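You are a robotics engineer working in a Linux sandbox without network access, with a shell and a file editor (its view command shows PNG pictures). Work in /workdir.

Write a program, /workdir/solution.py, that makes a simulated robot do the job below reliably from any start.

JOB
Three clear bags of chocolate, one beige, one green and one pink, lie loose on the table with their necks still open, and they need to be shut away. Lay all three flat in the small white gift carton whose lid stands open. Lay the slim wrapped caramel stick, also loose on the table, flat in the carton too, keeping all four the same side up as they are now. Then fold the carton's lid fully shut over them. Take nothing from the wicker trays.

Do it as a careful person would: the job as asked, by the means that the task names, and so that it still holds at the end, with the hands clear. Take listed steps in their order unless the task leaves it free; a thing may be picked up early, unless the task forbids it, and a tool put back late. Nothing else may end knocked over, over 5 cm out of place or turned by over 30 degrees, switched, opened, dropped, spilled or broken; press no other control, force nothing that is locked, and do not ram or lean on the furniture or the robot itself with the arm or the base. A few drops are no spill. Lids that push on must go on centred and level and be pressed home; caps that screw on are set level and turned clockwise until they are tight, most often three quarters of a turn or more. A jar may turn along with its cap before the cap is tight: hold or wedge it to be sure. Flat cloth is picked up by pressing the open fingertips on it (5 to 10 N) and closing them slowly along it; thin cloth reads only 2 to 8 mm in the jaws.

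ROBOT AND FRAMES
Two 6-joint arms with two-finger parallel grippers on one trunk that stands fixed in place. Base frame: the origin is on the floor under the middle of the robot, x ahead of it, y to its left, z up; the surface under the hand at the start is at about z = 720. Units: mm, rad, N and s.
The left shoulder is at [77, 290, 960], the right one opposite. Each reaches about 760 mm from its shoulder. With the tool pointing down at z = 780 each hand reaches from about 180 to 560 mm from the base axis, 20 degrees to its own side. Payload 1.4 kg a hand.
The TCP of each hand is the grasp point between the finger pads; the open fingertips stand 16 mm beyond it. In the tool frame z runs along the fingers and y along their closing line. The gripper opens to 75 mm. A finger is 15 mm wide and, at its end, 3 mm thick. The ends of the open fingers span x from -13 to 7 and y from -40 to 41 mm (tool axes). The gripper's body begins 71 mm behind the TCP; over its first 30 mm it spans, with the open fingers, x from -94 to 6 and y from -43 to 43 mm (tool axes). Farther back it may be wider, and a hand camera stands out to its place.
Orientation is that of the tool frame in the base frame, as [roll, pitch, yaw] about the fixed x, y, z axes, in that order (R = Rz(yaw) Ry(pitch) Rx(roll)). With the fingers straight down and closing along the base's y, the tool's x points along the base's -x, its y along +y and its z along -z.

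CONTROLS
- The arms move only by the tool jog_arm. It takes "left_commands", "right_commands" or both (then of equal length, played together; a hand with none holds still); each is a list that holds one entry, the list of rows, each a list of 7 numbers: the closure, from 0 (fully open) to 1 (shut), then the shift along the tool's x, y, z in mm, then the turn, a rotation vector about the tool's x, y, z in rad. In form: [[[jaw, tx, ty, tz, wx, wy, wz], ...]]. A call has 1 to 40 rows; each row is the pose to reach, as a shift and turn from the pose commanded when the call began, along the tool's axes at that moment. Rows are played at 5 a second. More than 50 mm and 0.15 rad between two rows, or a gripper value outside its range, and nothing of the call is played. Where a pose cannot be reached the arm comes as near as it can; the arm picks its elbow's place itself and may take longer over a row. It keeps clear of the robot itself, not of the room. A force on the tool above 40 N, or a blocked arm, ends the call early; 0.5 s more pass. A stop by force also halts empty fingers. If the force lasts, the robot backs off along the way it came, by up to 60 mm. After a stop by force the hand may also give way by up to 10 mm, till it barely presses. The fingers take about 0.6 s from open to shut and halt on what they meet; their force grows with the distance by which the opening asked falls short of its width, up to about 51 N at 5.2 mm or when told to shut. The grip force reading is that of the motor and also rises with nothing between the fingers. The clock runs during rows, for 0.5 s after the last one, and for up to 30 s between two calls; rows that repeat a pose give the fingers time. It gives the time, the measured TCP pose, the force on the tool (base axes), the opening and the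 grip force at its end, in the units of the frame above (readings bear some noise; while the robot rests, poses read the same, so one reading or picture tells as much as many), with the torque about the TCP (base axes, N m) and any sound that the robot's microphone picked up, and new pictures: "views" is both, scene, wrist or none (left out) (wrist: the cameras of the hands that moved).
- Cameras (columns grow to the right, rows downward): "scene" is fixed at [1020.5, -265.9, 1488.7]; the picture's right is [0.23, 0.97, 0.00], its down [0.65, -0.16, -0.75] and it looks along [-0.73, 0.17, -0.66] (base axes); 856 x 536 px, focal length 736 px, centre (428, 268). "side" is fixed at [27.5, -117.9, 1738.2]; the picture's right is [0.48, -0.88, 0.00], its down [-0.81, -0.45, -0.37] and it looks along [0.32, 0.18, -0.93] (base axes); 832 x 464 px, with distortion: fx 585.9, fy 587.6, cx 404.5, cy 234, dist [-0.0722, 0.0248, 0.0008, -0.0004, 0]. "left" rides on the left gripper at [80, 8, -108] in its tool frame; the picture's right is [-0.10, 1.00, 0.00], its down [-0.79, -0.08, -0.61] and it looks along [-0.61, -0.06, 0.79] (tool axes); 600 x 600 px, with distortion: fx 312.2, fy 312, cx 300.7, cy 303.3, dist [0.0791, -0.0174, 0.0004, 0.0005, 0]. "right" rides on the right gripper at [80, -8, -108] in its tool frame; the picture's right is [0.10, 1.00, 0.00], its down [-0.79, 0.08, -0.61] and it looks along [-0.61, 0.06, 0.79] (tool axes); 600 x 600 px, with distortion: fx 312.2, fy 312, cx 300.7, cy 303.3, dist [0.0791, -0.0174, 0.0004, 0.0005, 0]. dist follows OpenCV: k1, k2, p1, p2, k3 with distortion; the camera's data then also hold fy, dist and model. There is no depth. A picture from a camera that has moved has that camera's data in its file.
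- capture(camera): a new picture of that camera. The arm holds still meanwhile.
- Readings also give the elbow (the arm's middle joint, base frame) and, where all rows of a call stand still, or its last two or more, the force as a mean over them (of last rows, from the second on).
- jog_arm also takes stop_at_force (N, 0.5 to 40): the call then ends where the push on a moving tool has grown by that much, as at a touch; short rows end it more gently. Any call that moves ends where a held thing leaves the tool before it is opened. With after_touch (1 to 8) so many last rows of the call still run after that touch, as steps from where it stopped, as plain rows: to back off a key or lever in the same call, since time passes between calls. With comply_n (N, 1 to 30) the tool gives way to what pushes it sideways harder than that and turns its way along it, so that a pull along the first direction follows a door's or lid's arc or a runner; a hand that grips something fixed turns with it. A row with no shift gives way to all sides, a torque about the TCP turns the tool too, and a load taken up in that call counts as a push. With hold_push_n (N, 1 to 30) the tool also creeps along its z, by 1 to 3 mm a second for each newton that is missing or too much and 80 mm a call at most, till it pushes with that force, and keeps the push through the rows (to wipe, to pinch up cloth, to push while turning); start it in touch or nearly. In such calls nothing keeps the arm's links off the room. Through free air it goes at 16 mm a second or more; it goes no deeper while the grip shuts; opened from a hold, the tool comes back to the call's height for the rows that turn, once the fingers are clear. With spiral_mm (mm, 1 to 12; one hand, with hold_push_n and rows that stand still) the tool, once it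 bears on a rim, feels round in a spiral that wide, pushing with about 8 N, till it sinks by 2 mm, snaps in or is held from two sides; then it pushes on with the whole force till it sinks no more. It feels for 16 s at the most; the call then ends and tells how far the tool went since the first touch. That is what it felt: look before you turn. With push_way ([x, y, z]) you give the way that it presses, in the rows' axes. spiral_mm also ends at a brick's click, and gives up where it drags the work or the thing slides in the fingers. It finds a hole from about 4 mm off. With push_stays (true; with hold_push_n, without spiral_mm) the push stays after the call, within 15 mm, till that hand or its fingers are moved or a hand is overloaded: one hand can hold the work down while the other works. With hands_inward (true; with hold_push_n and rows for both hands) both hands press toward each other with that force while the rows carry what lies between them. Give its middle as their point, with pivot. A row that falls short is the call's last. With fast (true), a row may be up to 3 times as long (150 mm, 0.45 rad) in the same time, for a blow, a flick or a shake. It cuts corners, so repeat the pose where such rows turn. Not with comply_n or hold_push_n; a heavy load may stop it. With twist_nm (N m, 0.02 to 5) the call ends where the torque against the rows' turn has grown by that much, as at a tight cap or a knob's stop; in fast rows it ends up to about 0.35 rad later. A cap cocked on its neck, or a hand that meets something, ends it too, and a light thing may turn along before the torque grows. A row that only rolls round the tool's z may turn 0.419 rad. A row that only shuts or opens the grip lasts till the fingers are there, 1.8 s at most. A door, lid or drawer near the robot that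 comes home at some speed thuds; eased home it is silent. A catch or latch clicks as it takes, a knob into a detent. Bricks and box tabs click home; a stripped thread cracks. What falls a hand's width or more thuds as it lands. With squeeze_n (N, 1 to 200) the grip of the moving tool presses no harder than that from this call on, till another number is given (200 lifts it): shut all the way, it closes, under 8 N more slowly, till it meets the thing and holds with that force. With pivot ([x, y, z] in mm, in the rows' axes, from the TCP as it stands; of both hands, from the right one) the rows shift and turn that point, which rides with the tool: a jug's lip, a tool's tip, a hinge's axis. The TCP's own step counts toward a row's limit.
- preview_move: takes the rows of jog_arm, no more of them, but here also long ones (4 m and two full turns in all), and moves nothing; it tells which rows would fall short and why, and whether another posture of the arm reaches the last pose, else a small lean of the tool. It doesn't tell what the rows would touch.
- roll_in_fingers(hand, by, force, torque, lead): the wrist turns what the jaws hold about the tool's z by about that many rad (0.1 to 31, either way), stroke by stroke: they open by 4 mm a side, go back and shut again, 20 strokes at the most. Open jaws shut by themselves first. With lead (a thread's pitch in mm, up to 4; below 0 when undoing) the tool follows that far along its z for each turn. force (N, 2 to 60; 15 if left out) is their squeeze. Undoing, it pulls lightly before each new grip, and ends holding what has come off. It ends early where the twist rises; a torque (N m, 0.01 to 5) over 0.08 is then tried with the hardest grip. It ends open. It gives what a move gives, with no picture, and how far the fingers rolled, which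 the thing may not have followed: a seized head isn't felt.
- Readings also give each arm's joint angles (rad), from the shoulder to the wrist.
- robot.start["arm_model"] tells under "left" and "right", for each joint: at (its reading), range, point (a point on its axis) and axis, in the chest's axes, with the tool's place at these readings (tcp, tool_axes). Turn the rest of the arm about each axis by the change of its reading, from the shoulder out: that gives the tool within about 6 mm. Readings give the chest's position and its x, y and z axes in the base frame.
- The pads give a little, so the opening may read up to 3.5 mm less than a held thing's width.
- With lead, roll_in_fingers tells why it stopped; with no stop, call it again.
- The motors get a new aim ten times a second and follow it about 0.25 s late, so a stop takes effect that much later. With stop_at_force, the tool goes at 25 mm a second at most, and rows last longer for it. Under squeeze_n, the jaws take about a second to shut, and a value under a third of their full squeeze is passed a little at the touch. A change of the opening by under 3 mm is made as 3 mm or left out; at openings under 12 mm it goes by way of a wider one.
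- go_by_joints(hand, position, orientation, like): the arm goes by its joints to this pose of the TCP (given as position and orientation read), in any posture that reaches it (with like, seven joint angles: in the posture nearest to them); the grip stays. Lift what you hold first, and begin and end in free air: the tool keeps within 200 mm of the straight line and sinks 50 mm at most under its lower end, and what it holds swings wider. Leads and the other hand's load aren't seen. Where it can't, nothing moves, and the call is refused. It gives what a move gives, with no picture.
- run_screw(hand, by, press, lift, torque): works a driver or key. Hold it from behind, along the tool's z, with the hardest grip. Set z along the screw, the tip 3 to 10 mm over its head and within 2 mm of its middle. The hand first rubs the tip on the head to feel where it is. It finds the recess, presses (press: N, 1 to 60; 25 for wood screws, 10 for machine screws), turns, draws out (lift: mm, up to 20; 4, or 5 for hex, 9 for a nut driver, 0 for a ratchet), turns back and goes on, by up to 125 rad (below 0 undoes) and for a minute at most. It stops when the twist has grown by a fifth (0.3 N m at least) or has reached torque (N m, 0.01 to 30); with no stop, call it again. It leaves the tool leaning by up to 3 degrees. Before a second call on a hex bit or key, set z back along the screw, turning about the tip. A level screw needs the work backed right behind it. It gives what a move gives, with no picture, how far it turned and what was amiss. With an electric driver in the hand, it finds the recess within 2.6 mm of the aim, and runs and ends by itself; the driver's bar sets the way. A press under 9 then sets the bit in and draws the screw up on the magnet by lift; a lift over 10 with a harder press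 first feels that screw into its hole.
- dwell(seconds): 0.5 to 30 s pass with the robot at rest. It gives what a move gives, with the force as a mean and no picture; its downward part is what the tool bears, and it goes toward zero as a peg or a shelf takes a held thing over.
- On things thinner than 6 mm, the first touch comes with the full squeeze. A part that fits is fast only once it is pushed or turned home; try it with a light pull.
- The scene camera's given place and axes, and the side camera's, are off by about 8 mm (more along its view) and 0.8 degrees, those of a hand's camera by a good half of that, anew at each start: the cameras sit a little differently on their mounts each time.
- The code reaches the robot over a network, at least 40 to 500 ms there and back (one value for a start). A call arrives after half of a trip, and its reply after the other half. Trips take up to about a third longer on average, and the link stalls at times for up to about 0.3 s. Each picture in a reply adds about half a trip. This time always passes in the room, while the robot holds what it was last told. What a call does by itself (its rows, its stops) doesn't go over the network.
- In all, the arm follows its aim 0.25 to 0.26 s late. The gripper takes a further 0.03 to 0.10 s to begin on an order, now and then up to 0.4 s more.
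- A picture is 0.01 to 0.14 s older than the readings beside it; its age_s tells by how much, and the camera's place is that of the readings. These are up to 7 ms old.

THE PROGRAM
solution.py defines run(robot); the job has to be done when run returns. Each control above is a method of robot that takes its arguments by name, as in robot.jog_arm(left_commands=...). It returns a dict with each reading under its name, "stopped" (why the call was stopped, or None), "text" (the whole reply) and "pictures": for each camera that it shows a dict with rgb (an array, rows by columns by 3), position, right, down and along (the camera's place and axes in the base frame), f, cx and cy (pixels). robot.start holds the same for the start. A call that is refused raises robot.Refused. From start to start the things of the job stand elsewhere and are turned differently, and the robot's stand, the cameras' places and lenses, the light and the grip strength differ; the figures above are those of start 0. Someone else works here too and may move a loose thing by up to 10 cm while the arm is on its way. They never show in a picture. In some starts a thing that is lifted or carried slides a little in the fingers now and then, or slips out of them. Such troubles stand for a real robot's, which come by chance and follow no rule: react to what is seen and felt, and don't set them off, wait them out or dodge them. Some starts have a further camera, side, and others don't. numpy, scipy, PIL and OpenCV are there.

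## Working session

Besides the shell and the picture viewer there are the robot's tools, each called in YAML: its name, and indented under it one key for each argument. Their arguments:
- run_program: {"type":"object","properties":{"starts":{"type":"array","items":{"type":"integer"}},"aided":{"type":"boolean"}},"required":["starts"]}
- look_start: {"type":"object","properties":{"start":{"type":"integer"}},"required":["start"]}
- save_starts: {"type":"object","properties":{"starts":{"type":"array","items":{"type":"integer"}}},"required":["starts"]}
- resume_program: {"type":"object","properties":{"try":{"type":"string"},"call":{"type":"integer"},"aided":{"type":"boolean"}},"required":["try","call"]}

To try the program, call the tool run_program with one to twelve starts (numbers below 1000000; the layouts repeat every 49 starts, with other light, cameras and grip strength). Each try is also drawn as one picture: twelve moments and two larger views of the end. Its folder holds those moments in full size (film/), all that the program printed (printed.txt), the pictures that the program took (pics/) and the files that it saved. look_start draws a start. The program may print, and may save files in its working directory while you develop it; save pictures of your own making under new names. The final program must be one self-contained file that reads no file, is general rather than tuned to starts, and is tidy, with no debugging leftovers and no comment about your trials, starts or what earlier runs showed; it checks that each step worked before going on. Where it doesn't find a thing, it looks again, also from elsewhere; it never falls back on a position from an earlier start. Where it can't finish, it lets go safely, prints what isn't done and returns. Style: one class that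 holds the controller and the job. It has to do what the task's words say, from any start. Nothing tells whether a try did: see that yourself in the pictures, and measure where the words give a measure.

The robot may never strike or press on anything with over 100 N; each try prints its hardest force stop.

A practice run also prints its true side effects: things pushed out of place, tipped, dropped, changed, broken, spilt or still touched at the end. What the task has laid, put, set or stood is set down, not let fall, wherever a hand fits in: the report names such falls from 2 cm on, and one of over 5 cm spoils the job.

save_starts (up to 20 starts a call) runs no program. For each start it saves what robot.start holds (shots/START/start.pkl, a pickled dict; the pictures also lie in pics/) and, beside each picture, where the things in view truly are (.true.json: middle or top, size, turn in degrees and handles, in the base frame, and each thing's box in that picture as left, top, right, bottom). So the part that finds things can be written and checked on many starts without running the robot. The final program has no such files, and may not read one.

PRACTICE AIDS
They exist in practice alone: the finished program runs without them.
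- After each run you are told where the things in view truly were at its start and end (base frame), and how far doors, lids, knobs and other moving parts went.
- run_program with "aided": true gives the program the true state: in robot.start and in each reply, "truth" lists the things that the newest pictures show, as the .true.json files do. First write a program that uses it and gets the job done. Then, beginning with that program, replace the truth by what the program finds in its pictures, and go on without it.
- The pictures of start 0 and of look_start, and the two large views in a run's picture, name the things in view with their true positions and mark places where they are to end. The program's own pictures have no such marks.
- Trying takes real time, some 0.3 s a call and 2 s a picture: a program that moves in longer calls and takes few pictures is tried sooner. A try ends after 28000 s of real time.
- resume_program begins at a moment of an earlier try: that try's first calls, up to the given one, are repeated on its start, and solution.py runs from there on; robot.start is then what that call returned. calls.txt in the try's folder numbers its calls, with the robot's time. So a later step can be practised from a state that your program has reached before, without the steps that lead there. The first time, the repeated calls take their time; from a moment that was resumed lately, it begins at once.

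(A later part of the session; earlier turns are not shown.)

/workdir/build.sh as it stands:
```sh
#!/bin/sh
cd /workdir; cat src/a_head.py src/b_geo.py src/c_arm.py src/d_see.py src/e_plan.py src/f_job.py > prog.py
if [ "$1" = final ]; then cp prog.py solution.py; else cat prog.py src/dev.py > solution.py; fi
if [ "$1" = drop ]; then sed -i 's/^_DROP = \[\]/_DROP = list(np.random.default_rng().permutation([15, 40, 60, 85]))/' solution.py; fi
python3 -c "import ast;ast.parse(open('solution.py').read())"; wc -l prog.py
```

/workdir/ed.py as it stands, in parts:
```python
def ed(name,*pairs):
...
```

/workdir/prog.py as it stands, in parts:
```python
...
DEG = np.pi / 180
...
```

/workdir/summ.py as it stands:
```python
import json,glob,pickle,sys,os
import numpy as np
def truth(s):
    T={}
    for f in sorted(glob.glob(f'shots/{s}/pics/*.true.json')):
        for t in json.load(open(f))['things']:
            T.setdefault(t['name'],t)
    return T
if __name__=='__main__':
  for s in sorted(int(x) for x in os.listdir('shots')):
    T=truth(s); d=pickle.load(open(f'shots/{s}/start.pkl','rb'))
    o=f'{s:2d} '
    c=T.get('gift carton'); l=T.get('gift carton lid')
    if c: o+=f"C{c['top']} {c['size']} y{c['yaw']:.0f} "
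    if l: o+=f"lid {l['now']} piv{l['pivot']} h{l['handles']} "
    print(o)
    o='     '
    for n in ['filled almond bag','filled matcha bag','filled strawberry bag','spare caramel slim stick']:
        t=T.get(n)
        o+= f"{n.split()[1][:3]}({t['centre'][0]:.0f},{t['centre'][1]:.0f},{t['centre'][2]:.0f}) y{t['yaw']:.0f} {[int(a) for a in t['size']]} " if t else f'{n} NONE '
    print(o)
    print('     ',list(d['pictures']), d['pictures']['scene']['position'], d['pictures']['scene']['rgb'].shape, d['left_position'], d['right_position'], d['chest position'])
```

```bash
cd /workdir && cat src/c_arm.py && cat src/dev.py
```

```text
class CartonPacker:
    """The robot's controller and the job. A step that fails raises RuntimeError."""

    def __init__(self, robot):
        self.robot, self.readings = robot, dict(robot.start)
        self.arms = {hand: self.make_arm(hand) for hand in HANDS}
        self.nudges = {name: np.eye(4) for name in robot.start["pictures"] if name not in HANDS}
        self.carton = self.clutter = self.stray = None
        self.loose, self.packed, self.tried = [], [], []
        self.random, self.shoved = np.random.default_rng(0), False

    # ------------------------------------------------------------------ the arm's geometry

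    def make_arm(self, hand):
        start = self.readings
        model = {key: np.array(value) for key, value in start["arm_model"][hand].items()}
        chest = from_axes(start["chest position"], start["chest axes"])
        axes, points = model["axis"][JOINTS] @ chest[:3, :3].T, carry(chest, model["point"][JOINTS])
        axes /= norm(axes, axis=1, keepdims=True)
        twists = np.zeros((6, 4, 4))
        twists[:, :3, :3], twists[:, :3, 3] = np.cross(np.eye(3), axes[:, None]), np.cross(points, axes)
        tool = pose(start[f"{hand}_position"],
                    Rotation.from_euler("xyz", start[f"{hand}_orientation"]).as_rotvec())
        mount = inv(tool) @ self.camera_pose(start["pictures"][hand])
        return Record(hand=hand, axes=axes, points=points, twists=twists,
                      at=model["at"][JOINTS], limits=model["range"][JOINTS].T,
                      tool=chest @ from_axes(model["tcp"], model["tool_axes"]),
                      wrist=points[5] + axes[5] * (axes[5] @ (points[4] - points[5])),
                      given_mount=mount, mount=mount, offset=np.zeros(6), sag=SAG, base=np.zeros(3),
                      lead=np.zeros(6), jaw=start[f"{hand}_width"], held=None)

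    def joints(self, arm):
        return np.array(self.readings[f"{arm.hand}_joint angles"])[JOINTS]

    def opening(self, arm):
        return self.readings[f"{arm.hand}_width"]

    @staticmethod
    def chain(arm, joints):
        """Tool pose, joint points and joint axes of the ideal arm at these angles."""
        turn = (joints - arm.at)[..., None, None]
        links = np.eye(4) + np.sin(turn) * arm.twists + (1 - np.cos(turn)) * (arm.twists @ arm.twists)
        for i in range(1, 6):
            links[..., i, :, :] = links[..., i - 1, :, :] @ links[..., i, :, :]
        lines = links[..., :3, :3] @ np.dstack([arm.points, arm.axes])
        return links[..., 5, :, :] @ arm.tool, lines[..., 0] + links[..., :3, 3], lines[..., 1]

    def misreading(self, arm, joints):
        """What the true joint angles have over those read: an offset, and sag under weight."""
        tool, points, axes = self.chain(arm, joints)
        middles = (points + np.concatenate([points[..., 1:, :], tool[..., None, :3, 3]], -2)) / 2
        arms = (np.triu(np.ones((6, 6))) * MASSES) @ middles
        arms -= np.cumsum(MASSES[::-1])[::-1, None] * points
        return arm.offset + arm.sag * (np.cross(arms, [0, 0, -9.81e-3]) * axes).sum(-1)

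    def tool_at(self, arm, joints=None):
        """The true tool pose at these readings, or at the present ones."""
        joints = self.joints(arm) if joints is None else joints
        return pose(arm.base) @ self.chain(arm, joints + self.misreading(arm, joints))[0]

    def joints_for(self, arm, tool):
        """Readings nearest to these true tool poses, and the room left to the arm's limits."""
        (pan, tilt, _, _, lean, roll), (base, shoulder, elbow, hinge) = arm.axes, arm.points[:4]

        def tilted(angle):
            return pose(turn=np.multiply.outer(angle, tilt))[..., :3, :3]

        motion = pose(-arm.base) @ tool @ inv(arm.tool)
        heading = angle_about(pan, arm.wrist - base, place_of(motion, arm.wrist) - base)
        motion = pose(base, np.multiply.outer(-heading, pan)) @ pose(-base) @ motion
        pitch = angle_about(tilt, roll, motion[..., :3, :3] @ roll)
        goal = place_of(motion, arm.wrist) + tilted(pitch) @ (hinge - arm.wrist) - shoulder
        upper, fore = elbow - shoulder, hinge - elbow
        cosine = ((goal ** 2).sum(-1) - upper @ upper - fore @ fore) / (2 * norm(upper) * norm(fore))
        bend = np.arccos(np.clip(cosine, -1, 0.98)) - angle_about(tilt, upper, fore)
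        lift = angle_about(tilt, upper + tilted(bend) @ fore, goal)
        rest = tilted(-pitch) @ motion[..., :3, :3]
        joints = wrap(arm.at + np.stack([heading, lift, bend, pitch - lift - bend,
                                         angle_about(lean, roll, rest @ roll),
                                         angle_about(roll, lean @ rest, lean)], -1))
        joints -= self.misreading(arm, joints)
        room = np.minimum(joints - arm.limits[0], arm.limits[1] - joints).min(-1)
        return np.clip(joints, *arm.limits), np.minimum(room, 0.98 - cosine)

    # ------------------------------------------------------------------ moving

    def jog(self, arm, steps, **options):
        """Play tool poses, given from the one now commanded, with the jaws at arm.jaw."""
        origin = np.eye(4)
        for first in range(0, len(steps), 40):
            part = inv(origin) @ steps[first:first + 40]
            rows = np.c_[np.full(len(part), 1 - arm.jaw / JAW).clip(0, 1), part[:, :3, 3], turn_of(part)]
            self.readings.update(self.robot.jog_arm(**{f"{arm.hand}_commands": [rows.tolist()]}, **options))
            if self.readings["stopped"]:
                arm.lead = np.zeros(6)
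                raise RuntimeError(f"the {arm.hand} arm was stopped: {self.readings['stopped']}")
            origin = origin @ part[-1]

    def follow(self, arm, waypoints, pace):
        """Go through joint angles, at most pace mm a row, leading each joint by its friction."""
        here = self.joints(arm)
        aims = [here + arm.lead]
        for there in waypoints:
            tools = self.chain(arm, np.linspace(here, there, 9))[0]
            steps = inv(tools[:-1]) @ tools[1:]
            length = 8 * max(norm(steps[:, :3, 3], axis=1).max(), 330 * norm(turn_of(steps), axis=1).max())
            eased = np.sin(np.linspace(0, np.pi / 2, int(length * np.pi / 2 / pace) + 2)[1:]) ** 2
            arm.lead = np.where(abs(there - here) > 1e-3, np.sign(there - here) * LAG,
                                arm.lead.clip(-LAG, LAG))
            aims += list(here + eased[:, None] * (there - here) + arm.lead)
            here = there
        tools = self.chain(arm, np.clip(aims, *arm.limits))[0]
        self.jog(arm, inv(tools[0]) @ tools[1:])

    @staticmethod
    def slack(arm, tool):
        """By how much the tool's height may miss its aim in free air; it grows with the reach."""
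        return 2.5 + apart(tool, pose(arm.points[0])) / 200

    def slide(self, arm, tool):
        """Move a short way through free air, and correct till the tool has arrived."""
        goal = self.joints_for(arm, tool)[0]
        for _ in range(3):
            self.follow(arm, [goal], 16)
            arm.lead += (goal - self.joints(arm)) / 2
            miss = norm((self.tool_at(arm) - tool)[:3, 3] / [3, 3, self.slack(arm, tool)])
            if miss < 0.7:
                return
        if miss > 2.2:
            raise RuntimeError(f"the {arm.hand} hand stays short of its aim")

    def travel(self, arm, goal):
        """Go to joint angles round whatever stands in the way."""
        if abs(goal - self.joints(arm)).max() > 0.02:
            self.follow(arm, self.route(arm, goal), 28 if arm.held else 36)

    def lift(self, arm, height):
        self.follow(arm, self.joints_for(arm, shift(z=np.array([0.3, 1]) * height) @ self.tool_at(arm))[0], 16)

    def lower(self, arm, tool, deepest, firm=1):
        """Sink in steps onto what lies at the tool pose and ease off. Gives the height above it.

        The joints are soft, so a touch shows as the tool staying short of its aim.
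        """
        give = firm * self.slack(arm, tool)
        for aim in range(8, -deepest - 1, -4):
            goal = self.joints_for(arm, shift(z=aim) @ tool)[0]
            self.follow(arm, [goal], 6)
            arm.lead += goal - self.joints(arm)
            height = self.tool_at(arm)[2, 3] - tool[2, 3]
            if height - aim > (give if aim < -give else 2.2 * give):
                break
        push, arm.lead = arm.lead, arm.lead.clip(-LAG, LAG) / 2
        pushing, resting = self.chain(arm, self.joints(arm) + [push, arm.lead])[0]
        self.jog(arm, inv(pushing) @ resting[None])
        return height

    def set_jaw(self, arm, width):
        """Open or shut the jaws, gently, with the arm at rest."""
        if width != arm.jaw:
            rows, arm.jaw = 4 if width else 8, min(width, JAW)
            self.jog(arm, np.tile(np.eye(4), (rows, 1, 1)), squeeze_n=10)


# ---------------------------------------------------------------- DEV ONLY
import builtins, pickle, time, traceback, os
np.set_printoptions(precision=1, suppress=True, linewidth=200)
cv2.setNumThreads(1)
_f = open('out.txt', 'a'); _S = Record(truth={}, n=0, pics=[], job=None, clock=0, t0=time.time())
def log(*a): builtins.print(f'[{_S.n}]', *a, file=_f, flush=True)
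def print(*a): builtins.print(*a); log('PRINT', *a)
_N = ['filled almond bag', 'filled matcha bag', 'filled strawberry bag', 'spare caramel slim stick']
def _upd(r):
    t = r.get('truth')
    for a in (t['things'] if isinstance(t, dict) else t) if t else (): _S.truth[a['name']] = a
def _fr(f): return f'{f[:3, 3]}/{yaw_of(f) / DEG:.1f}'
def _perr(f):
    c = [(norm(f[:2, 3] - _S.truth[n]['centre'][:2]), n) for n in _N if n in _S.truth]
    if not c: return ''
    t = _S.truth[min(c)[1]]; e = inv(shift(*t['centre']) @ shift(z=-4) @ spin('z', (t['yaw'] + 90) * DEG)) @ f
    return f"ERR {t['name'].split()[1]} {_fr(e)} sz{t['size'][2]:.0f}" + (f" tilt{t['tilt']}" if 'tilt' in t else '')
def _cerr(f):
    t = _S.truth.get('gift carton')
    return 'ERR ' + _fr(inv(on_table(*t.get('top', t.get('centre'))[:2], t['yaw'] * DEG)) @ f) if t else ''
class _R:
    def __init__(s, r): s.r = r; s.start = r.start; s.Refused = r.Refused; _upd(r.start)
    def __getattr__(s, n):
        def f(**k):
            t = time.time(); r = getattr(s.r, n)(**k); _S.times[n] = round(_S.times.get(n, 0) + time.time() - t, 1); _S.n += 1; _upd(r); _S.clock = r.get('clock', _S.clock)
            x = [l for l in r['text'].split('\n') if l and not l.startswith(('left_', 'right_', 'clock', 'chest', 'left joints', 'right joints', 'stops so far'))]
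            if n == 'jog_arm' and (x or r['stopped']): log('  TEXT', r['stopped'], x)
            for c, p in (r.get('pictures') or {}).items():
                j = _S.job
                _S.pics.append(dict(name=c, call=_S.n, pic={**p, 'rgb': cv2.imencode('.jpg', p['rgb'][..., ::-1], [1, 94, cv2.IMWRITE_JPEG_SAMPLING_FACTOR, cv2.IMWRITE_JPEG_SAMPLING_FACTOR_444])[1]},
                                    truth={k: v for k, v in _S.truth.items() if k in _N or 'carton' in k}, why=[f.name for f in traceback.extract_stack() if f.name not in ('g', 'f', 'look', 'tour', '<listcomp>')][-1],
                                    state=pickle.dumps({k: v for k, v in vars(j).items() if k not in ('robot', 'clutter', 'readings')} | {'readings': {k: v for k, v in j.readings.items() if k not in ('pictures', 'truth')}})))
            return r
        return f
def _wrap(name, fmt):
    if not hasattr(CartonPacker, name): return
    o = getattr(CartonPacker, name)
    def g(s, *a, **k):
        r = o(s, *a, **k)
        try:
            t = fmt(s, r, *a, **k)
            if t is not None: log(name, t)
        except Exception as e: log(name, 'LOGFAIL', repr(e))
        return r
    setattr(CartonPacker, name, g)
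def _in(n): return any(f.name == n for f in traceback.extract_stack())
_wrap('calibrate', lambda s, r, a, V: f"n{len(V)} miss{np.array([v.miss for v in V])} {_cerr(s.carton.frame)}" + ''.join(f"\n    off{a.offset / DEG} sag{a.sag[1:5] * 1e3} m{(inv(a.given_mount) @ a.mount)[:3, 3]}" for a in s.arms.values()) if a.hand == 'right' else None)
_fo = CartonPacker.follow; _S.moves = []; _S.times = {}
def _follow(s, a, W, *x, **k):
    e = dict(n=_S.n, hand=a.hand, here=s.joints(a), lead=a.lead.copy(), W=np.array(W), why=traceback.extract_stack()[-2].name, held=bool(a.held)); _S.moves.append(e)
    r = _fo(s, a, W, *x, **k); e.update(got=s.joints(a), lead2=a.lead.copy()); return r
CartonPacker.follow = _follow
_wrap('fit_carton', lambda s, r, v, *a, **k: None if _in('search_carton') or _in('calibrate') or (r.share > .8 and (_in('survey') or _in('register'))) else f"p{len(_S.pics) - 1} {v.name} met{r.met} share{r.share:.2f} lid{r.lid / DEG:.1f} {_cerr(r.frame)}")
_wrap('sight_carton', lambda s, r, v, t: f"p{len(_S.pics) - 1} NONE" if not r else None if r.share > .88 else f"p{len(_S.pics) - 1} met{r.met} share{r.share:.2f} {_cerr(r.frame)}")
_wrap('search_carton', lambda s, r, *a: f"{_fr(r.frame)} met{r.met} share{r.share:.2f} {_cerr(r.frame)}" if r else 'NONE')
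_wrap('track_carton', lambda s, r, *a: f"{_fr(s.carton.frame)} lid{s.carton.lid / DEG:.1f} {_cerr(s.carton.frame)}" if _in('survey') else None)
_wrap('note_packets', lambda s, r, V: f"p{len(_S.pics) - 1} " + ' | '.join(f"{p.shape.name[:3]} {p.score:.2f} {p.frame[:2, 3].round()}" for p in s.loose))
_wrap('fit_packet', lambda s, r, v, sh, f, *a, **k: None if _in('spot_packets') or _in('find_stray') else f"p{len(_S.pics) - 1} {_S.pics[-1]['why']} o{r.outline:.2f} s{r.sweet:.2f} r{r.rosy:.2f} c{r.colour:.2f} t{r.total:.2f} moved{_fr(inv(f) @ r.frame)} {_perr(r.frame)}")
_wrap('find_stray', lambda s, r: f"p{len(_S.pics) - 1} s{r.sweet:.2f} c{r.colour:.2f} {_fr(inv(s.carton.frame) @ r.frame)} nod{np.arcsin(-r.frame[2, 0]) / DEG:.0f} {_perr(r.frame)}")
_wrap('count_in', lambda s, r, p, *a: f"{r} {_fr(inv(s.carton.frame) @ p.frame)} carton {_cerr(s.carton.frame)}")
_wrap('plan_nudge', lambda s, r, p: f"{r.cost:.1f} {r.arm.hand} {(r.tools[-1] - r.tools[0])[:2, 3]}" if np.isfinite(r.cost) else 'none')
_wrap('plan_grip', lambda s, b, p, *a: None if _in('find') or a else f"{b.cost:.1f} {b.arm.hand} p{np.arcsin(-b.hold[2, 0]) / DEG:.0f} s{wrap(np.arctan2(b.grip[1, 1], b.grip[0, 1]) - np.pi / 2, np.pi) / DEG:.0f} l{np.arcsin(b.grip[2, 1]) / DEG:.0f} a{place_of(b.grip, TIP)[0]:.0f} w{b.opening:.0f} {'' if b.spot is None else 'RELAY ' + _fr(b.spot)}")
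_wrap('slide', lambda s, r, a, t, *x, **k: f"miss{s.tool_at(a)[:3, 3] - t[:3, 3]}" if norm(s.tool_at(a)[:3, 3] - t[:3, 3]) > 2 else None)
_wrap('lower', lambda s, r, a, t, *x, **k: f"h{r:.1f} d{s.tool_at(a)[:2, 3] - t[:2, 3]} rot{turn_of(inv(t) @ s.tool_at(a)) / DEG} F{s.readings[a.hand + '_force']}")
_wrap('set_jaw', lambda s, r, a, w: f"w{s.opening(a)}" if w == 0 else None)
_wrap('plan_fold', lambda s, r: f"{r.cost:.1f} {r.arm.hand} x{(inv(s.carton.frame) @ r.tools[0])[:3, 0]} z{(inv(s.carton.frame) @ r.tools[0])[:3, 2]}")
_wrap('plan_shove', lambda s, r, a: f"{r.cost:.1f} {r.arm.hand}")
_wrap('attempt', lambda s, r, st, *a: f"{st.__name__} {r} clock{_S.clock} real{time.time() - _S.t0:.0f} cpu{time.process_time():.0f}" if st.__name__ != 'park' else None)
def run(robot):
    _S.job = CartonPacker(_R(robot))
    try: _S.job.run()
    except Exception: log(traceback.format_exc()); raise
    finally: log(_S.times, len(_S.pics)); pickle.dump(dict(pics=_S.pics, moves=_S.moves, clutter=_S.job.clutter), open('log.pkl', 'wb'))

_DROP = []
if _DROP:
    _tr = CartonPacker.travel; _dropped = []
    def _travel(s, a, goal):
        k = len(s.packed)
        if a.held and _in('lay') and not _in('set_down') and k not in _dropped and _DROP[k] is not None:
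            _dropped.append(k); W = np.vstack([s.joints(a), s.route(a, goal)])
            Q = np.concatenate([np.linspace(p, q, 20) for p, q in zip(W, W[1:])])
            d = apart(s.tool_at(a, Q) @ a.held.frame, s.carton.frame); i = np.argmax(d <= max(_DROP[k], d[-1]))
            s.follow(a, list(W[1:i // 20 + 1]) + [Q[i]], 28); log('FORCED DROP', _fr(inv(s.carton.frame) @ s.tool_at(a) @ a.held.frame))
            s.set_jaw(a, s.opening(a) + 14); s.set_jaw(a, 0); raise RuntimeError('forced drop')
        return _tr(s, a, goal)
    CartonPacker.travel = _travel
```

```bash
cd /workdir && cat ed.py && python3 - <<'E'
from ed import ed
ed('a_head', '''sizes; the sweet's middle lies at x = sweet_at. Closing jaws straighten it from up to skew.
BAG = Record(name="bag", film=(63, 23), sweet=(36.5, 16), sweet_at=-20,
             grip=43.5, thick=8.5, skew=30 * DEG)
STICK = Record(name="caramel stick", film=(57, 14), sweet=(32.5, 6), sweet_at=-13,
               grip=28.5, thick=7.0, skew=45 * DEG)
''', '''sizes; the sweet's middle lies at x = sweet_at. Closing jaws straighten it from up to SKEW.
BAG = Record(name="bag", film=(63, 23), sweet=(36.5, 16), sweet_at=-20, grip=43.5, thick=8.5)
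STICK = Record(name="caramel stick", film=(57, 14), sweet=(32.5, 6), sweet_at=-13, grip=28.5, thick=7.0)
SKEW = 30 * DEG
''')
ed('e_plan', 'np.linspace(-1, 1, 7) * shape.skew', 'np.linspace(-1, 1, 7) * SKEW', 'abs(skew / shape.skew)', 'abs(skew / SKEW)')
E
./build.sh; cat dry.py | head -80
```

```text
def ed(name,*pairs):
    p=f'/workdir/src/{name}.py'; s=open(p).read()
    for a,b in zip(pairs[::2],pairs[1::2]):
        if isinstance(a,tuple):
            i=s.index(a[0]); k=s.index(a[1],i) if a[1] else len(s); s=s[:i]+b+s[k:]
        else:
            assert s.count(a)==1,(name,s.count(a),a); s=s.replace(a,b)
    open(p,'w').write(s)
1389 prog.py
from rep import *
import rep,builtins
from summ import truth
N={'filled almond bag':BAG,'filled matcha bag':BAG,'filled strawberry bag':BAG,'spare caramel slim stick':STICK}
class Dry(CartonPacker):
    def follow(s,a,W,pace):
        q=np.zeros(7); q[JOINTS]=W[-1]; s.readings[a.hand+'_joint angles']=q
    def lower(s,a,t,d=0,firm=1): s.follow(a,[s.joints_for(a,t)[0]],0); return 0
    def set_jaw(s,a,w): a.jaw=w; s.readings[a.hand+'_width']=w or (s.cur.shape.grip if s.cur else 0)
    def look(s,n): return None
    def refind(s,*a): pass
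    def check_hold(s,*a): pass
    def see_lid(s,a): s.travel(a,s.viewpoints(a,place_of(s.carton.frame,[0,0,RIM]))[0])
    def survey(s): s.make_way(); return []
    def toll(s,a,w):
        c,l=super().toll(a,w); s.nt+=1; s.lack=l[c.argmin()]; return c,l
    def route(s,a,g):
        s.nt=0; r=super().route(a,g); s.o+=f' [{s.nt}:{s.lack:.0f}]' if s.nt>3 else ''
        if a.held:
            z=max(place_of(s.tool_at(a,np.linspace(p,q,8)),TIP)[:,2].max() for p,q in zip(r,r[1:]))-TABLE; s.o+=f' ^{z:.0f}' if z>100 else ''
        return r
    def plan_fold(s): r=super().plan_fold(); s.o+=f' F{r.cost:.1f}'; return r
    def shove_carton(s,w):
        p=s.plan_shove(w); s.o+=f' SHOVE{p.cost:.1f}'; super().shove_carton(w); d=(p.tools[1]-p.tools[0])[:3,3]; s.carton.frame=pose(d/norm(d)*SHOVE)@s.carton.frame
    def plan_nudge(s,p): r=super().plan_nudge(p); r.p=p; s.o+=f' n{r.cost:.1f}'; return r
    def push(s,p,deep):
        super().push(p,deep); d=(p.tools[1]-p.tools[0])[:3,3]
        if deep: p.p.frame=pose(d/norm(d)*NUDGE)@p.p.frame; s.o+=' NUDGE'
    def prepare(s):
        s.make_way()
        for a in s.arms.values():
            c=s.viewpoints(a,place_of(s.carton.frame,[15,0,55])); s.travel(a,c[0]); s.park(a)
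    def pick(s,p,b):
        s.cur=p; s.o+=f" |{b.cost:.1f}{b.arm.hand[0]}"+(f" p{np.arcsin(-b.hold[2,0])/DEG:.0f} s{wrap(np.arctan2(b.grip[1,1],b.grip[0,1])-np.pi/2,np.pi)/DEG:.0f}" if b.cost>2 else '')+('' if b.spot is None else ' RELAY'); super().pick(p,b)
    def part_with(s,a,f): super().part_with(a,f); s.last=s.stray; s.cur=None
    def set_aside(s,a,sp): super().set_aside(a,sp); s.loose.append(Record(frame=levelled(s.last.frame),shape=s.last.shape,score=2,rosy=0))
    def lay(s,a):
        h,level=a.held,s.stack_height(); tool=s.landing(a,None)
        s.travel(a,s.joints_for(a,shift(*20*tool[:2,0],RIM+24-level)@tool)[0]); s.set_down(a,s.landing(a,None),RIM+16-level)
        return Record(frame=shift(z=level)@levelled(s.stray.frame),shape=h.shape,sweet=1)
def setup(s,noise=0):
    d=pickle.load(open(f'shots/{s%100}/start.pkl','rb')); j=Dry(Record(start=d,Refused=KeyError,capture=lambda camera:d)); T=truth(s%100); g=T['gift carton']; gc=g.get('top',g.get('centre'))
    j.carton=Record(frame=on_table(*gc[:2],g['yaw']*DEG),lid=LID_OPEN); j.o=f'{s:2d}'; j.cur=None
    j.loose=[Record(frame=on_table(*T[n]['centre'][:2],(T[n]['yaw']+90)*DEG),shape=N[n],score=2,rosy=0) for n in N]
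    h=np.zeros((73,133)); h[:12]=1; h[:,:26]=120
    j.clutter=10*np.array([cv2.distanceTransform(np.uint8(h<=20*l),cv2.DIST_L2,5).clip(0,99)-cv2.distanceTransform(np.uint8(h>20*l),cv2.DIST_L2,5) for l in range(15)])
    if os.path.exists(f'/workdir/clut/{s%100}.pkl'): j.clutter=pickle.load(open(f'/workdir/clut/{s%100}.pkl','rb')); j.o+='*'
    if s>=100:
        for a in j.arms.values(): a.offset=np.random.default_rng(s).normal(0,1,6)*MISREAD; a.base+=(j.chain(a,HOME)[0]-j.tool_at(a,HOME))[:3,3]
    return j
def one(s):
    j=setup(s); t=time.time()
    def p(x): j.o+=' '+x
    rep.print=p; j.run(); return j.o.replace('The job is done.','ok')[:330]+f' {time.time()-t:.0f}s'
if __name__=='__main__':
    from multiprocessing import Pool
    for o in Pool(2).imap(one,[int(a) for a in sys.argv[1:]] or range(30)): print(o,flush=True)
```

```bash
cd /workdir && export OMP_NUM_THREADS=1 OPENBLAS_NUM_THREADS=1 && time timeout 560 python3 dry.py | cut -c1-200
```

```text
 0 |0.0r ^193 |0.0r ^113 |0.0l |0.2l F0.0 ok 33s
 1* |0.0l |0.0r |0.2r n4.4 |3.6l p45 s-10 [5:3] ^195 F0.5 ok 31s
 2 |0.0l |0.0r ^192 |1.8r ^185 |3.0l p45 s-30 F0.1 ok 18s
 3 |0.0l |0.0r |0.1l |0.0l F0.9 ok 30s
 4* |0.0r |0.0l |0.6r |0.0l Finf SHOVE0.6 F0.8 ok 27s
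 5 |0.0l |0.1r [4:5] ^235 |1.8r ^290 [4:3] |0.0l F0.0 ok 30s
 6 |0.0l |0.2r |0.4r |0.0l F0.0 ok 26s
 7* |0.4r |0.7r n1.7 NUDGE |0.5r [4:1] ^222 n3.5 |3.4l p7 s0 RELAY |1.0r ^193 F0.1 ok 30s
 8 |0.0l |0.6r ^186 |0.7r ^186 |1.9l F0.1 ok 17s
 9 |0.0l |0.0r |2.6r p7 s30 |0.4l F0.0 ok 22s
10 |0.1r |0.5l |2.4l p-15 s10 |0.0l F0.0 ok 26s
11 |0.0l |0.0l |0.7l |0.4l F0.0 ok 26s
12 |0.0r |0.0l |0.3r |0.1l F0.0 ok 32s
13 |0.0l |0.0r |0.4r |0.0l F0.0 ok 34s
14 |0.0l |0.1r |0.4r |0.0l Finf SHOVE0.6 F0.0 ok 28s
15 |0.0l |0.2r |0.9l |0.0l F0.8 ok 25s
16* |0.0l |0.4l n1.9 NUDGE |0.1l ^112 |0.3l F0.0 ok 36s
17 |0.0r |0.0l |0.5r |0.7l F0.0 ok 31s
18* |0.2l ninf |5.4r p-30 s-20 RELAY |0.1r ninf SHOVE0.6 |2.4r p-15 s-30 ^185 |1.1l F0.0 ok 49s
19 |0.0l |0.9r |0.0r |2.1l p45 s-20 F0.0 ok 30s
20* |0.0r ^186 |0.4l ninf |6.1r p-30 s20 RELAY |0.0r ^193 |0.4l F0.0 ok 36s
21 |0.1l |0.3l |0.4r |0.2l F0.0 ok 31s
22 |0.0r |0.1l |2.3l p45 s0 [4:4] |2.2l p45 s20 F0.0 ok 26s
23 |0.4l [4:2] ^176 |1.7r n3.8 NUDGE |0.0l ^185 |0.0l F0.1 ok 24s
24 |0.0l |0.0r ^193 |1.7l |0.0l F0.0 ok 31s
25* |0.2l |1.2l [6:3] ^184 |2.7r p-15 s0 ^196 |0.2l F0.2 ok 15s
26 |0.0l |0.2l |0.7r ^165 n5.6 |4.1l p45 s30 F0.3 ok 17s
27 |0.0l |0.6r |2.9r p45 s-20 |0.0l F0.0 ok 27s
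28* |0.8l [4:1] ^176 ninf |3.8l p-15 s-30 ^184 ninf |3.2l p-30 s0 |0.0l F0.0 ok 25s
29* |0.2l |0.5l ^116 n3.1 |3.0r p7 s0 RELAY |0.0l |0.4l ^115 F0.0 ok 28s
real	7m14.135s
user	13m5.293s
sys	0m41.271s
```

run_program:
  starts: [1,9,6,18,2,26,22,23,13,14,5,10]
  aided: true

```text
start 1: the simulator could not run this start; take another

start 9: the program ran to its end; ended at 636 s after 232 calls; force stops 0; side effects: none; picture: runs/015_start9/film.png
truly, at the start (base frame, mm): filled almond bag middle [239.0, -106.0, 724.0], turned -50.0 degrees; gift carton top [449.0, 12.0, 722.0], turned -180.0 degrees; filled matcha bag middle [381.0, -294.0, 724.0], turned 85.0 degrees; filled strawberry bag middle [387.0, 196.0, 724.0], turned 45.0 degrees; spare caramel slim stick middle [616.0, 170.0, 723.0], turned -77.0 degrees; gift carton lid middle [365.0, 11.0, 810.0], turned to 120.1 degrees (shut 0.0, open 150.0); gift carton middle [449.0, 12.0, 739.0], turned -180.0 degrees; berry cake middle [275.0, -441.0, 760.0], turned -94.0 degrees; berry cake middle [304.0, -443.0, 759.0], turned -95.0 degrees; lemon cake middle [341.0, -443.0, 762.0], turned -94.0 degrees; lemon cake middle [370.0, -443.0, 762.0], turned -95.0 degrees; blueberry name card middle [557.0, -275.0, 734.0], turned -97.0 degrees; lemon cake middle [400.0, -445.0, 764.0], turned -95.0 degrees; caramel name card middle [550.0, -343.0, 734.0], turned -97.0 degrees; blueberry chocolate bar middle [607.0, -283.0, 755.0], turned -101.0 degrees; cake menu card middle [237.0, -483.0, 757.0], turned -95.0 degrees
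truly, at the end (base frame, mm): filled almond bag middle [449.0, 16.0, 745.0], turned 1.0 degrees; gift carton top [449.0, 12.0, 722.0], turned -180.0 degrees; filled matcha bag middle [450.0, 12.0, 737.0], turned -179.0 degrees; filled strawberry bag middle [450.0, 15.0, 728.0], turned 0.0 degrees; spare caramel slim stick middle [452.0, -6.0, 753.0], turned -180.0 degrees; gift carton lid middle [453.0, 12.0, 759.0], turned to -0.0 degrees (shut 0.0, open 150.0); lemon cake middle [341.0, -443.0, 762.0], turned -94.0 degrees; lemon cake middle [370.0, -443.0, 762.0], turned -95.0 degrees; berry cake middle [304.0, -443.0, 759.0], turned -95.0 degrees; berry cake middle [275.0, -441.0, 760.0], turned -94.0 degrees; lemon cake middle [400.0, -445.0, 764.0], turned -95.0 degrees; white cake middle [339.0, -497.0, 762.0], turned -95.0 degrees; white cake middle [371.0, -497.0, 764.0], turned -95.0 degrees; pistachio cake middle [307.0, -500.0, 761.0], turned -95.0 degrees; pistachio cake middle [277.0, -498.0, 761.0], turned -95.0 degrees; white cake middle [402.0, -499.0, 768.0], turned -95.0 degrees
truly, parts that move: gift carton lid turns from 0 (shut) to 150 (open) degrees: 120.1 at the start, -0 to 120.6 on the way, -0 at the end; spray bottle trigger turns from 0 (shut) to 20 (open) degrees: -0 at the start, -0 to -0 on the way, -0 at the end
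Setback: the left hand stays short of its aim.
Setback: the left hand has missed the bag.
The job is done.

start 6: the program ran to its end; ended at 510 s after 196 calls; force stops 0; side effects: none; picture: runs/015_start6/film.png
truly, at the start (base frame, mm): filled almond bag middle [551.0, -67.0, 724.0], turned 109.0 degrees; gift carton top [465.0, 82.0, 722.0], turned 153.0 degrees; filled matcha bag middle [578.0, -297.0, 724.0], turned -80.0 degrees; filled strawberry bag middle [303.0, 232.0, 724.0], turned -39.0 degrees; spare caramel slim stick middle [440.0, 321.0, 723.0], turned -40.0 degrees; gift carton lid middle [390.0, 119.0, 810.0], turned to 120.1 degrees (shut 0.0, open 150.0); gift carton middle [465.0, 82.0, 739.0], turned 153.0 degrees; sponge middle [424.0, 445.0, 736.0]; spray bottle trigger middle [513.0, 538.0, 945.0], turned to -0.0 degrees (shut 0.0, open 20.0)
truly, at the end (base frame, mm): filled almond bag middle [468.0, 92.0, 745.0], turned 148.0 degrees; gift carton top [465.0, 81.0, 722.0], turned 153.0 degrees; filled matcha bag middle [469.0, 92.0, 737.0], turned -27.0 degrees; filled strawberry bag middle [463.0, 87.0, 728.0], turned -27.0 degrees; spare caramel slim stick middle [472.0, 87.0, 753.0], turned -27.0 degrees; gift carton lid middle [468.0, 80.0, 759.0], turned to -0.0 degrees (shut 0.0, open 150.0); spray bottle trigger middle [513.0, 538.0, 945.0], turned to -0.0 degrees (shut 0.0, open 20.0); sponge middle [424.0, 445.0, 736.0]; gift carton middle [465.0, 81.0, 739.0], turned 153.0 degrees; spray bottle middle [549.0, 544.0, 855.0], turned 8.0 degrees
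truly, parts that move: gift carton lid turns from 0 (shut) to 150 (open) degrees: 120.1 at the start, -0 to 120.6 on the way, -0 at the end; spray bottle trigger turns from 0 (shut) to 20 (open) degrees: -0 at the start, -0 to -0 on the way, -0 at the end
The job is done.

start 18: the program ran to its end; ended at 696 s after 261 calls; force stops 0; side effects: none; picture: runs/015_start18/film.png
truly, at the start (base frame, mm): filled almond bag middle [241.0, -142.0, 724.0], turned 88.0 degrees; gift carton top [322.0, -20.0, 722.0], turned -109.0 degrees; filled matcha bag middle [218.0, -238.0, 724.0], turned -66.0 degrees; filled strawberry bag middle [267.0, 191.0, 724.0], turned -42.0 degrees; spare caramel slim stick middle [422.0, 85.0, 723.0], turned -90.0 degrees; gift carton lid middle [295.0, -100.0, 810.0], turned to 120.1 degrees (shut 0.0, open 150.0); gift carton middle [322.0, -20.0, 739.0], turned -109.0 degrees; blueberry name card middle [557.0, -332.0, 734.0], turned -96.0 degrees; lemon cake middle [343.0, -501.0, 762.0], turned -94.0 degrees; lemon cake middle [372.0, -502.0, 762.0], turned -94.0 degrees; berry cake middle [306.0, -502.0, 759.0], turned -94.0 degrees; berry cake middle [277.0, -500.0, 760.0], turned -94.0 degrees; lemon cake middle [402.0, -504.0, 764.0], turned -94.0 degrees; caramel name card middle [551.0, -400.0, 734.0], turned -96.0 degrees; blueberry chocolate bar middle [607.0, -340.0, 755.0], turned -100.0 degrees; paper cup middle [599.0, -77.0, 759.0], turned -94.0 degrees
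truly, at the end (base frame, mm): filled almond bag middle [330.0, 18.0, 745.0], turned 70.0 degrees; gift carton top [332.0, 11.0, 722.0], turned -110.0 degrees; filled matcha bag middle [331.0, 14.0, 737.0], turned 71.0 degrees; filled strawberry bag middle [332.0, 8.0, 728.0], turned -110.0 degrees; spare caramel slim stick middle [338.0, 11.0, 753.0], turned -110.0 degrees; gift carton lid middle [334.0, 14.0, 759.0], turned to -0.0 degrees (shut 0.0, open 150.0); lemon cake middle [343.0, -501.0, 762.0], turned -94.0 degrees; lemon cake middle [372.0, -502.0, 762.0], turned -94.0 degrees; berry cake middle [306.0, -502.0, 759.0], turned -94.0 degrees; berry cake middle [277.0, -500.0, 760.0], turned -94.0 degrees; lemon cake middle [402.0, -504.0, 764.0], turned -94.0 degrees; white cake middle [341.0, -556.0, 762.0], turned -94.0 degrees; white cake middle [373.0, -556.0, 764.0], turned -94.0 degrees; pistachio cake middle [309.0, -559.0, 761.0], turned -95.0 degrees; blueberry name card middle [557.0, -332.0, 734.0], turned -96.0 degrees; white cake middle [404.0, -558.0, 768.0], turned -94.0 degrees
truly, parts that move: gift carton lid turns from 0 (shut) to 150 (open) degrees: 120.1 at the start, -0 to 120.8 on the way, -0 at the end; spray bottle trigger turns from 0 (shut) to 20 (open) degrees: -0 at the start, -0 to -0 on the way, -0 at the end
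Setback: the left hand has missed the bag.
The job is done.

start 2: the program ran to its end; ended at 643 s after 243 calls; force stops 0; side effects: none; picture: runs/015_start2/film.png
truly, at the start (base frame, mm): filled almond bag middle [496.0, -148.0, 724.0], turned -118.0 degrees; gift carton top [455.0, 37.0, 722.0], turned -100.0 degrees; filled matcha bag middle [362.0, -268.0, 724.0], turned -54.0 degrees; filled strawberry bag middle [381.0, 188.0, 724.0], turned -18.0 degrees; spare caramel slim stick middle [662.0, 140.0, 723.0], turned 135.0 degrees; gift carton lid middle [441.0, -46.0, 810.0], turned to 120.1 degrees (shut 0.0, open 150.0); berry cake middle [315.0, -506.0, 760.0], turned -93.0 degrees; cake menu card middle [279.0, -549.0, 757.0], turned -94.0 degrees; berry cake middle [345.0, -508.0, 759.0], turned -94.0 degrees; pistachio cake middle [319.0, -563.0, 761.0], turned -94.0 degrees; lemon cake middle [381.0, -506.0, 762.0], turned -93.0 degrees; pistachio cake middle [348.0, -564.0, 761.0], turned -94.0 degrees; white cake middle [380.0, -561.0, 762.0], turned -94.0 degrees; lemon cake middle [410.0, -506.0, 762.0], turned -94.0 degrees; white cake middle [412.0, -560.0, 764.0], turned -93.0 degrees; lemon cake middle [440.0, -508.0, 764.0], turned -93.0 degrees
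truly, at the end (base frame, mm): filled almond bag middle [461.0, 46.0, 745.0], turned 62.0 degrees; gift carton top [459.0, 41.0, 722.0], turned -100.0 degrees; filled matcha bag middle [468.0, 41.0, 737.0], turned -102.0 degrees; filled strawberry bag middle [463.0, 36.0, 728.0], turned -100.0 degrees; spare caramel slim stick middle [469.0, 38.0, 753.0], turned 80.0 degrees; gift carton lid middle [459.0, 44.0, 759.0], turned to -0.0 degrees (shut 0.0, open 150.0); berry cake middle [315.0, -506.0, 760.0], turned -93.0 degrees; berry cake middle [345.0, -508.0, 759.0], turned -94.0 degrees; lemon cake middle [381.0, -506.0, 762.0], turned -93.0 degrees; lemon cake middle [410.0, -506.0, 762.0], turned -94.0 degrees; lemon cake middle [440.0, -508.0, 764.0], turned -93.0 degrees; cake menu card middle [279.0, -549.0, 757.0], turned -94.0 degrees; pistachio cake middle [319.0, -563.0, 761.0], turned -94.0 degrees; white cake middle [380.0, -561.0, 762.0], turned -94.0 degrees; pistachio cake middle [348.0, -564.0, 761.0], turned -94.0 degrees; white cake middle [412.0, -560.0, 764.0], turned -93.0 degrees
truly, parts that move: gift carton lid turns from 0 (shut) to 150 (open) degrees: 120.1 at the start, -0 to 120.7 on the way, -0 at the end; spray bottle trigger turns from 0 (shut) to 20 (open) degrees: -0 at the start, -0 to -0 on the way, -0 at the end
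Setback: the right arm was stopped: stopped in row 7 (right hand): the held thing left the tool; the commanded pose is now the measured one.
The job is done.

start 26: the simulator could not run this start; take another

start 22: the program ran to its end; ended at 551 s after 202 calls; force stops 0; side effects: none; picture: runs/015_start22/film.png
truly, at the start (base frame, mm): filled almond bag middle [227.0, -170.0, 724.0], turned 163.0 degrees; gift carton top [412.0, 65.0, 722.0], turned 177.0 degrees; filled matcha bag middle [361.0, -188.0, 724.0], turned -79.0 degrees; filled strawberry bag middle [352.0, 218.0, 724.0], turned -84.0 degrees; spare caramel slim stick middle [666.0, 157.0, 723.0], turned -167.0 degrees; gift carton lid middle [328.0, 70.0, 810.0], turned to 120.1 degrees (shut 0.0, open 150.0); gift carton middle [412.0, 65.0, 739.0], turned 177.0 degrees; lemon cake middle [388.0, -373.0, 762.0], turned -87.0 degrees; blueberry name card middle [580.0, -179.0, 734.0], turned -89.0 degrees; berry cake middle [322.0, -380.0, 760.0], turned -87.0 degrees; berry cake middle [351.0, -378.0, 759.0], turned -87.0 degrees; lemon cake middle [417.0, -370.0, 762.0], turned -87.0 degrees; lemon cake middle [446.0, -368.0, 764.0], turned -87.0 degrees; caramel name card middle [581.0, -247.0, 734.0], turned -89.0 degrees; blueberry chocolate bar middle [630.0, -180.0, 755.0], turned -93.0 degrees; cake menu card middle [290.0, -427.0, 757.0], turned -87.0 degrees
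truly, at the end (base frame, mm): filled almond bag middle [414.0, 52.0, 745.0], turned 178.0 degrees; gift carton top [411.0, 65.0, 722.0], turned 177.0 degrees; filled matcha bag middle [412.0, 74.0, 737.0], turned -3.0 degrees; filled strawberry bag middle [411.0, 62.0, 728.0], turned 176.0 degrees; spare caramel slim stick middle [418.0, 46.0, 753.0], turned -180.0 degrees; gift carton lid middle [414.0, 65.0, 759.0], turned to -0.0 degrees (shut 0.0, open 150.0); berry cake middle [322.0, -380.0, 760.0], turned -87.0 degrees; berry cake middle [351.0, -378.0, 759.0], turned -87.0 degrees; lemon cake middle [388.0, -373.0, 762.0], turned -87.0 degrees; lemon cake middle [417.0, -370.0, 762.0], turned -87.0 degrees; lemon cake middle [446.0, -368.0, 764.0], turned -87.0 degrees; pistachio cake middle [332.0, -436.0, 761.0], turned -87.0 degrees; cake menu card middle [290.0, -427.0, 757.0], turned -87.0 degrees; pistachio cake middle [361.0, -434.0, 761.0], turned -88.0 degrees; white cake middle [392.0, -427.0, 762.0], turned -87.0 degrees; white cake middle [424.0, -423.0, 764.0], turned -87.0 degrees
truly, parts that move: gift carton lid turns from 0 (shut) to 150 (open) degrees: 120.1 at the start, -0 to 120.7 on the way, -0 at the end; spray bottle trigger turns from 0 (shut) to 20 (open) degrees: -0 at the start, -0 to -0 on the way, -0 at the end
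Setback: the bag is not where it was seen.
The job is done.

start 23: the simulator could not run this start; take another

start 13: the simulator could not run this start; take another

start 14: the simulator could not run this start; take another

start 5: the program did not end by itself; ended at 123 s after 31 calls; force stops 0; side effects: none; picture: runs/015_start5/film.png
truly, at the start (base frame, mm): filled almond bag middle [284.0, -63.0, 724.0], turned -123.0 degrees; gift carton top [331.0, 106.0, 722.0], turned -54.0 degrees; filled matcha bag middle [447.0, -182.0, 724.0], turned 83.0 degrees; filled strawberry bag middle [251.0, 397.0, 724.0], turned -19.0 degrees; spare caramel slim stick middle [421.0, 337.0, 723.0], turned 46.0 degrees; gift carton lid middle [380.0, 38.0, 810.0], turned to 120.1 degrees (shut 0.0, open 150.0); gift carton middle [331.0, 106.0, 739.0], turned -54.0 degrees; blueberry name card middle [575.0, -195.0, 734.0], turned -89.0 degrees; sponge middle [522.0, 491.0, 736.0]; berry cake middle [320.0, -399.0, 760.0], turned -86.0 degrees; berry cake middle [350.0, -397.0, 759.0], turned -87.0 degrees; lemon cake middle [386.0, -391.0, 762.0], turned -86.0 degrees; blueberry chocolate bar middle [626.0, -195.0, 755.0], turned -93.0 degrees; lemon cake middle [415.0, -388.0, 762.0], turned -87.0 degrees
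truly, at the end (base frame, mm): filled almond bag middle [284.0, -63.0, 724.0], turned -123.0 degrees; gift carton top [331.0, 106.0, 722.0], turned -54.0 degrees; filled matcha bag middle [447.0, -182.0, 724.0], turned 83.0 degrees; filled strawberry bag middle [251.0, 397.0, 724.0], turned -19.0 degrees; spare caramel slim stick middle [421.0, 337.0, 723.0], turned 46.0 degrees; gift carton lid middle [380.0, 38.0, 810.0], turned to 120.1 degrees (shut 0.0, open 150.0); berry cake middle [320.0, -399.0, 760.0], turned -86.0 degrees; berry cake middle [350.0, -397.0, 759.0], turned -87.0 degrees; lemon cake middle [386.0, -391.0, 762.0], turned -86.0 degrees; lemon cake middle [415.0, -388.0, 762.0], turned -87.0 degrees; lemon cake middle [444.0, -385.0, 764.0], turned -86.0 degrees; pistachio cake middle [331.0, -455.0, 761.0], turned -87.0 degrees; pistachio cake middle [360.0, -453.0, 761.0], turned -87.0 degrees; white cake middle [391.0, -445.0, 762.0], turned -87.0 degrees; cake menu card middle [289.0, -446.0, 757.0], turned -87.0 degrees; white cake middle [423.0, -441.0, 764.0], turned -86.0 degrees
truly, parts that move: gift carton lid turns from 0 (shut) to 150 (open) degrees: 120.1 at the start, 120.1 to 120.1 on the way, 120.1 at the end; spray bottle trigger turns from 0 (shut) to 20 (open) degrees: -0 at the start, -0 to -0 on the way, -0 at the end

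start 10: the program ran to its end; ended at 569 s after 193 calls; force stops 0; side effects: none; picture: runs/015_start10/film.png
truly, at the start (base frame, mm): filled almond bag middle [223.0, 20.0, 724.0], turned -167.0 degrees; gift carton top [323.0, 123.0, 722.0], turned -1.0 degrees; filled matcha bag middle [329.0, -159.0, 724.0], turned 144.0 degrees; filled strawberry bag middle [246.0, 367.0, 724.0], turned 123.0 degrees; spare caramel slim stick middle [451.0, 332.0, 723.0], turned -67.0 degrees; gift carton lid middle [407.0, 122.0, 810.0], turned to 120.1 degrees (shut 0.0, open 150.0); gift carton middle [323.0, 123.0, 739.0], turned -1.0 degrees; sponge middle [515.0, 498.0, 736.0]; blueberry name card middle [589.0, -186.0, 734.0], turned -87.0 degrees; berry cake middle [341.0, -398.0, 760.0], turned -84.0 degrees; spray bottle trigger middle [641.0, 529.0, 945.0], turned to -0.0 degrees (shut 0.0, open 20.0); berry cake middle [370.0, -395.0, 759.0], turned -85.0 degrees; lemon cake middle [406.0, -388.0, 762.0], turned -84.0 degrees
truly, at the end (base frame, mm): filled almond bag middle [322.0, 124.0, 745.0], turned 177.0 degrees; gift carton top [325.0, 125.0, 722.0], turned -1.0 degrees; filled matcha bag middle [328.0, 131.0, 728.0], turned 177.0 degrees; filled strawberry bag middle [325.0, 131.0, 737.0], turned 0.0 degrees; spare caramel slim stick middle [321.0, 119.0, 753.0], turned 178.0 degrees; gift carton lid middle [322.0, 125.0, 759.0], turned to -0.0 degrees (shut 0.0, open 150.0); berry cake middle [341.0, -398.0, 760.0], turned -84.0 degrees; berry cake middle [370.0, -395.0, 759.0], turned -85.0 degrees; lemon cake middle [406.0, -388.0, 762.0], turned -84.0 degrees; lemon cake middle [435.0, -384.0, 762.0], turned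 -85.0 degrees; lemon cake middle [464.0, -381.0, 764.0], turned -85.0 degrees; cake menu card middle [311.0, -446.0, 757.0], turned -85.0 degrees; pistachio cake middle [353.0, -454.0, 761.0], turned -85.0 degrees; pistachio cake middle [383.0, -451.0, 761.0], turned -85.0 degrees; white cake middle [413.0, -442.0, 762.0], turned -85.0 degrees; white cake middle [445.0, -437.0, 764.0], turned -85.0 degrees
truly, parts that move: gift carton lid turns from 0 (shut) to 150 (open) degrees: 120.1 at the start, -0 to 120.8 on the way, -0 at the end; spray bottle trigger turns from 0 (shut) to 20 (open) degrees: -0 at the start, -0 to -0 on the way, -0 at the end
The job is done.
```

```bash
cd /workdir; ls runs | grep 015; for s in 1 26 23 13 14 5; do echo "== $s"; ls runs/015_start$s 2>/dev/null | tr '\n' ' '; tail -3 runs/015_start$s/out.txt 2>/dev/null | cut -c1-200; tail -5 runs/015_start$s/printed.txt 2>/dev/null; tail -2 runs/015_start$s/calls.txt 2>/dev/null| cut -c1-200; done; free -m; df -h /workdir /tmp | cat; dmesg 2>/dev/null | tail -5; cat /sys/fs/cgroup/memory.events 2>/dev/null; cat /sys/fs/cgroup/memory.peak /sys/fs/cgroup/memory.max 2>/dev/null; for s in 9 6 18 2 22 10; do tail -3 runs/015_start$s/out.txt | cut -c1-160; done
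```

```text
015_start1
015_start10
015_start13
015_start14
015_start18
015_start2
015_start22
015_start23
015_start26
015_start5
015_start6
015_start9
== 1
out.txt pics printed.txt solution.py [4] search_carton [417.2  71.3 717.9]/-3.4 met134 share0.97 ERR [-2.4 -6.9 -2.1]/-0.4
[13] sight_carton p5 met138 share0.86 ERR [-3.7 -1.2 -0.6]/-0.8
== 26
out.txt pics printed.txt solution.py [31] calibrate n10 miss[0.5 0.2 2.6 1.1 1.8 1.  2.9 1.1 2.  1.2] ERR [-1.3  3.6  0. ]/-1.1
    off[-0.3 -0.3  0.1  3.   0.8  3.1] sag[0.5 0.4 3.2 3.4] m[-0.8 -4.3 -1.5]
    off[-0.2 -0.3  0.1  1.8  1.1  3.3] sag[0.4 0.4 4.3 4.4] m[-0.7  2.6  5.7]
== 23
out.txt pics printed.txt solution.py [29] calibrate n10 miss[1.5 1.7 0.7 0.4 1.2 1.6 0.6 2.8 1.8 3.4] ERR [-1.8  1.3  0. ]/0.5
    off[-0.2 -0.1 -0.1 -2.5  2.5 -0.6] sag[0.6 0.4 4.7 3.3] m[-2.9 -4.  -6.4]
    off[-0.3 -0.2 -0.2 -0.8 -0.2  1.9] sag[0.5 0.4 4.5 6.6] m[ 1.5 -2.9 -1.5]
== 13
out.txt pics printed.txt solution.py [4] search_carton [322.4 -14.7 718.8]/-127.4 met155 share0.93 ERR [-2.9  8.3 -1.2]/-0.4
== 14
out.txt pics printed.txt solution.py     off[-1.1 -0.6 -0.1  1.5 -1.5  1.6] sag[0.5 0.4 5.5 4.5] m[-2.5 -2.2  8.1]
    off[-0.9 -0.3 -0.2 -2.7 -0.4 -2.1] sag[0.7 0.4 6.3 6.3] m[-1.5 -1.   4.2]
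[29] fit_carton p13 side met85 share0.62 lid121.0 ERR [23.8  3.9  0.4]/0.7
== 5
calls.txt film film.png out.txt pics printed.txt solution.py [29] calibrate n10 miss[1.8 2.6 0.8 0.8 1.3 0.4 1.3 1.5 1.6 2.2] ERR [-2.  -0.2  0. ]/-0.8
    off[-0.1 -0.1 -0.1  1.4 -0.3 -0.2] sag[0.6 0.4 6.  6.1] m[-2.1 -0.3  5.2]
    off[0.2 0.  0.2 2.7 0.3 0.9] sag[0.7 0.4 4.5 5.8] m[-2.8 -2.1  0.4]
30 122.9 s capture
31 123.3 s capture
               total        used        free      shared  buff/cache   available
Mem:            3984         356        3457          13         393        3628
Swap:              0           0           0
Filesystem      Size  Used Avail Use% Mounted on
/dev/vda        252G  2.5G   79G   4% /
/dev/vda        252G  2.5G   79G   4% /
[230] attempt shut_lid True clock624.9 real1406 cpu150
[232] PRINT The job is done.
[232] {'jog_arm': 975.6, 'capture': 139.6} 67
[194] attempt shut_lid True clock496.9 real1255 cpu138
[196] PRINT The job is done.
[196] {'jog_arm': 496.6, 'capture': 95.6} 55
[259] attempt shut_lid True clock684.9 real1520 cpu186
[261] PRINT The job is done.
[261] {'jog_arm': 700.4, 'capture': 104.7} 76
[241] attempt shut_lid True clock631.8 real1406 cpu136
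[243] PRINT The job is done.
[243] {'jog_arm': 1129.3, 'capture': 110.5} 66
[200] attempt shut_lid True clock541.1 real1323 cpu146
[202] PRINT The job is done.
[202] {'jog_arm': 1019.8, 'capture': 104.4} 61
[191] attempt shut_lid True clock555.6 real1320 cpu130
[193] PRINT The job is done.
[193] {'jog_arm': 576.4, 'capture': 95.1} 55
```

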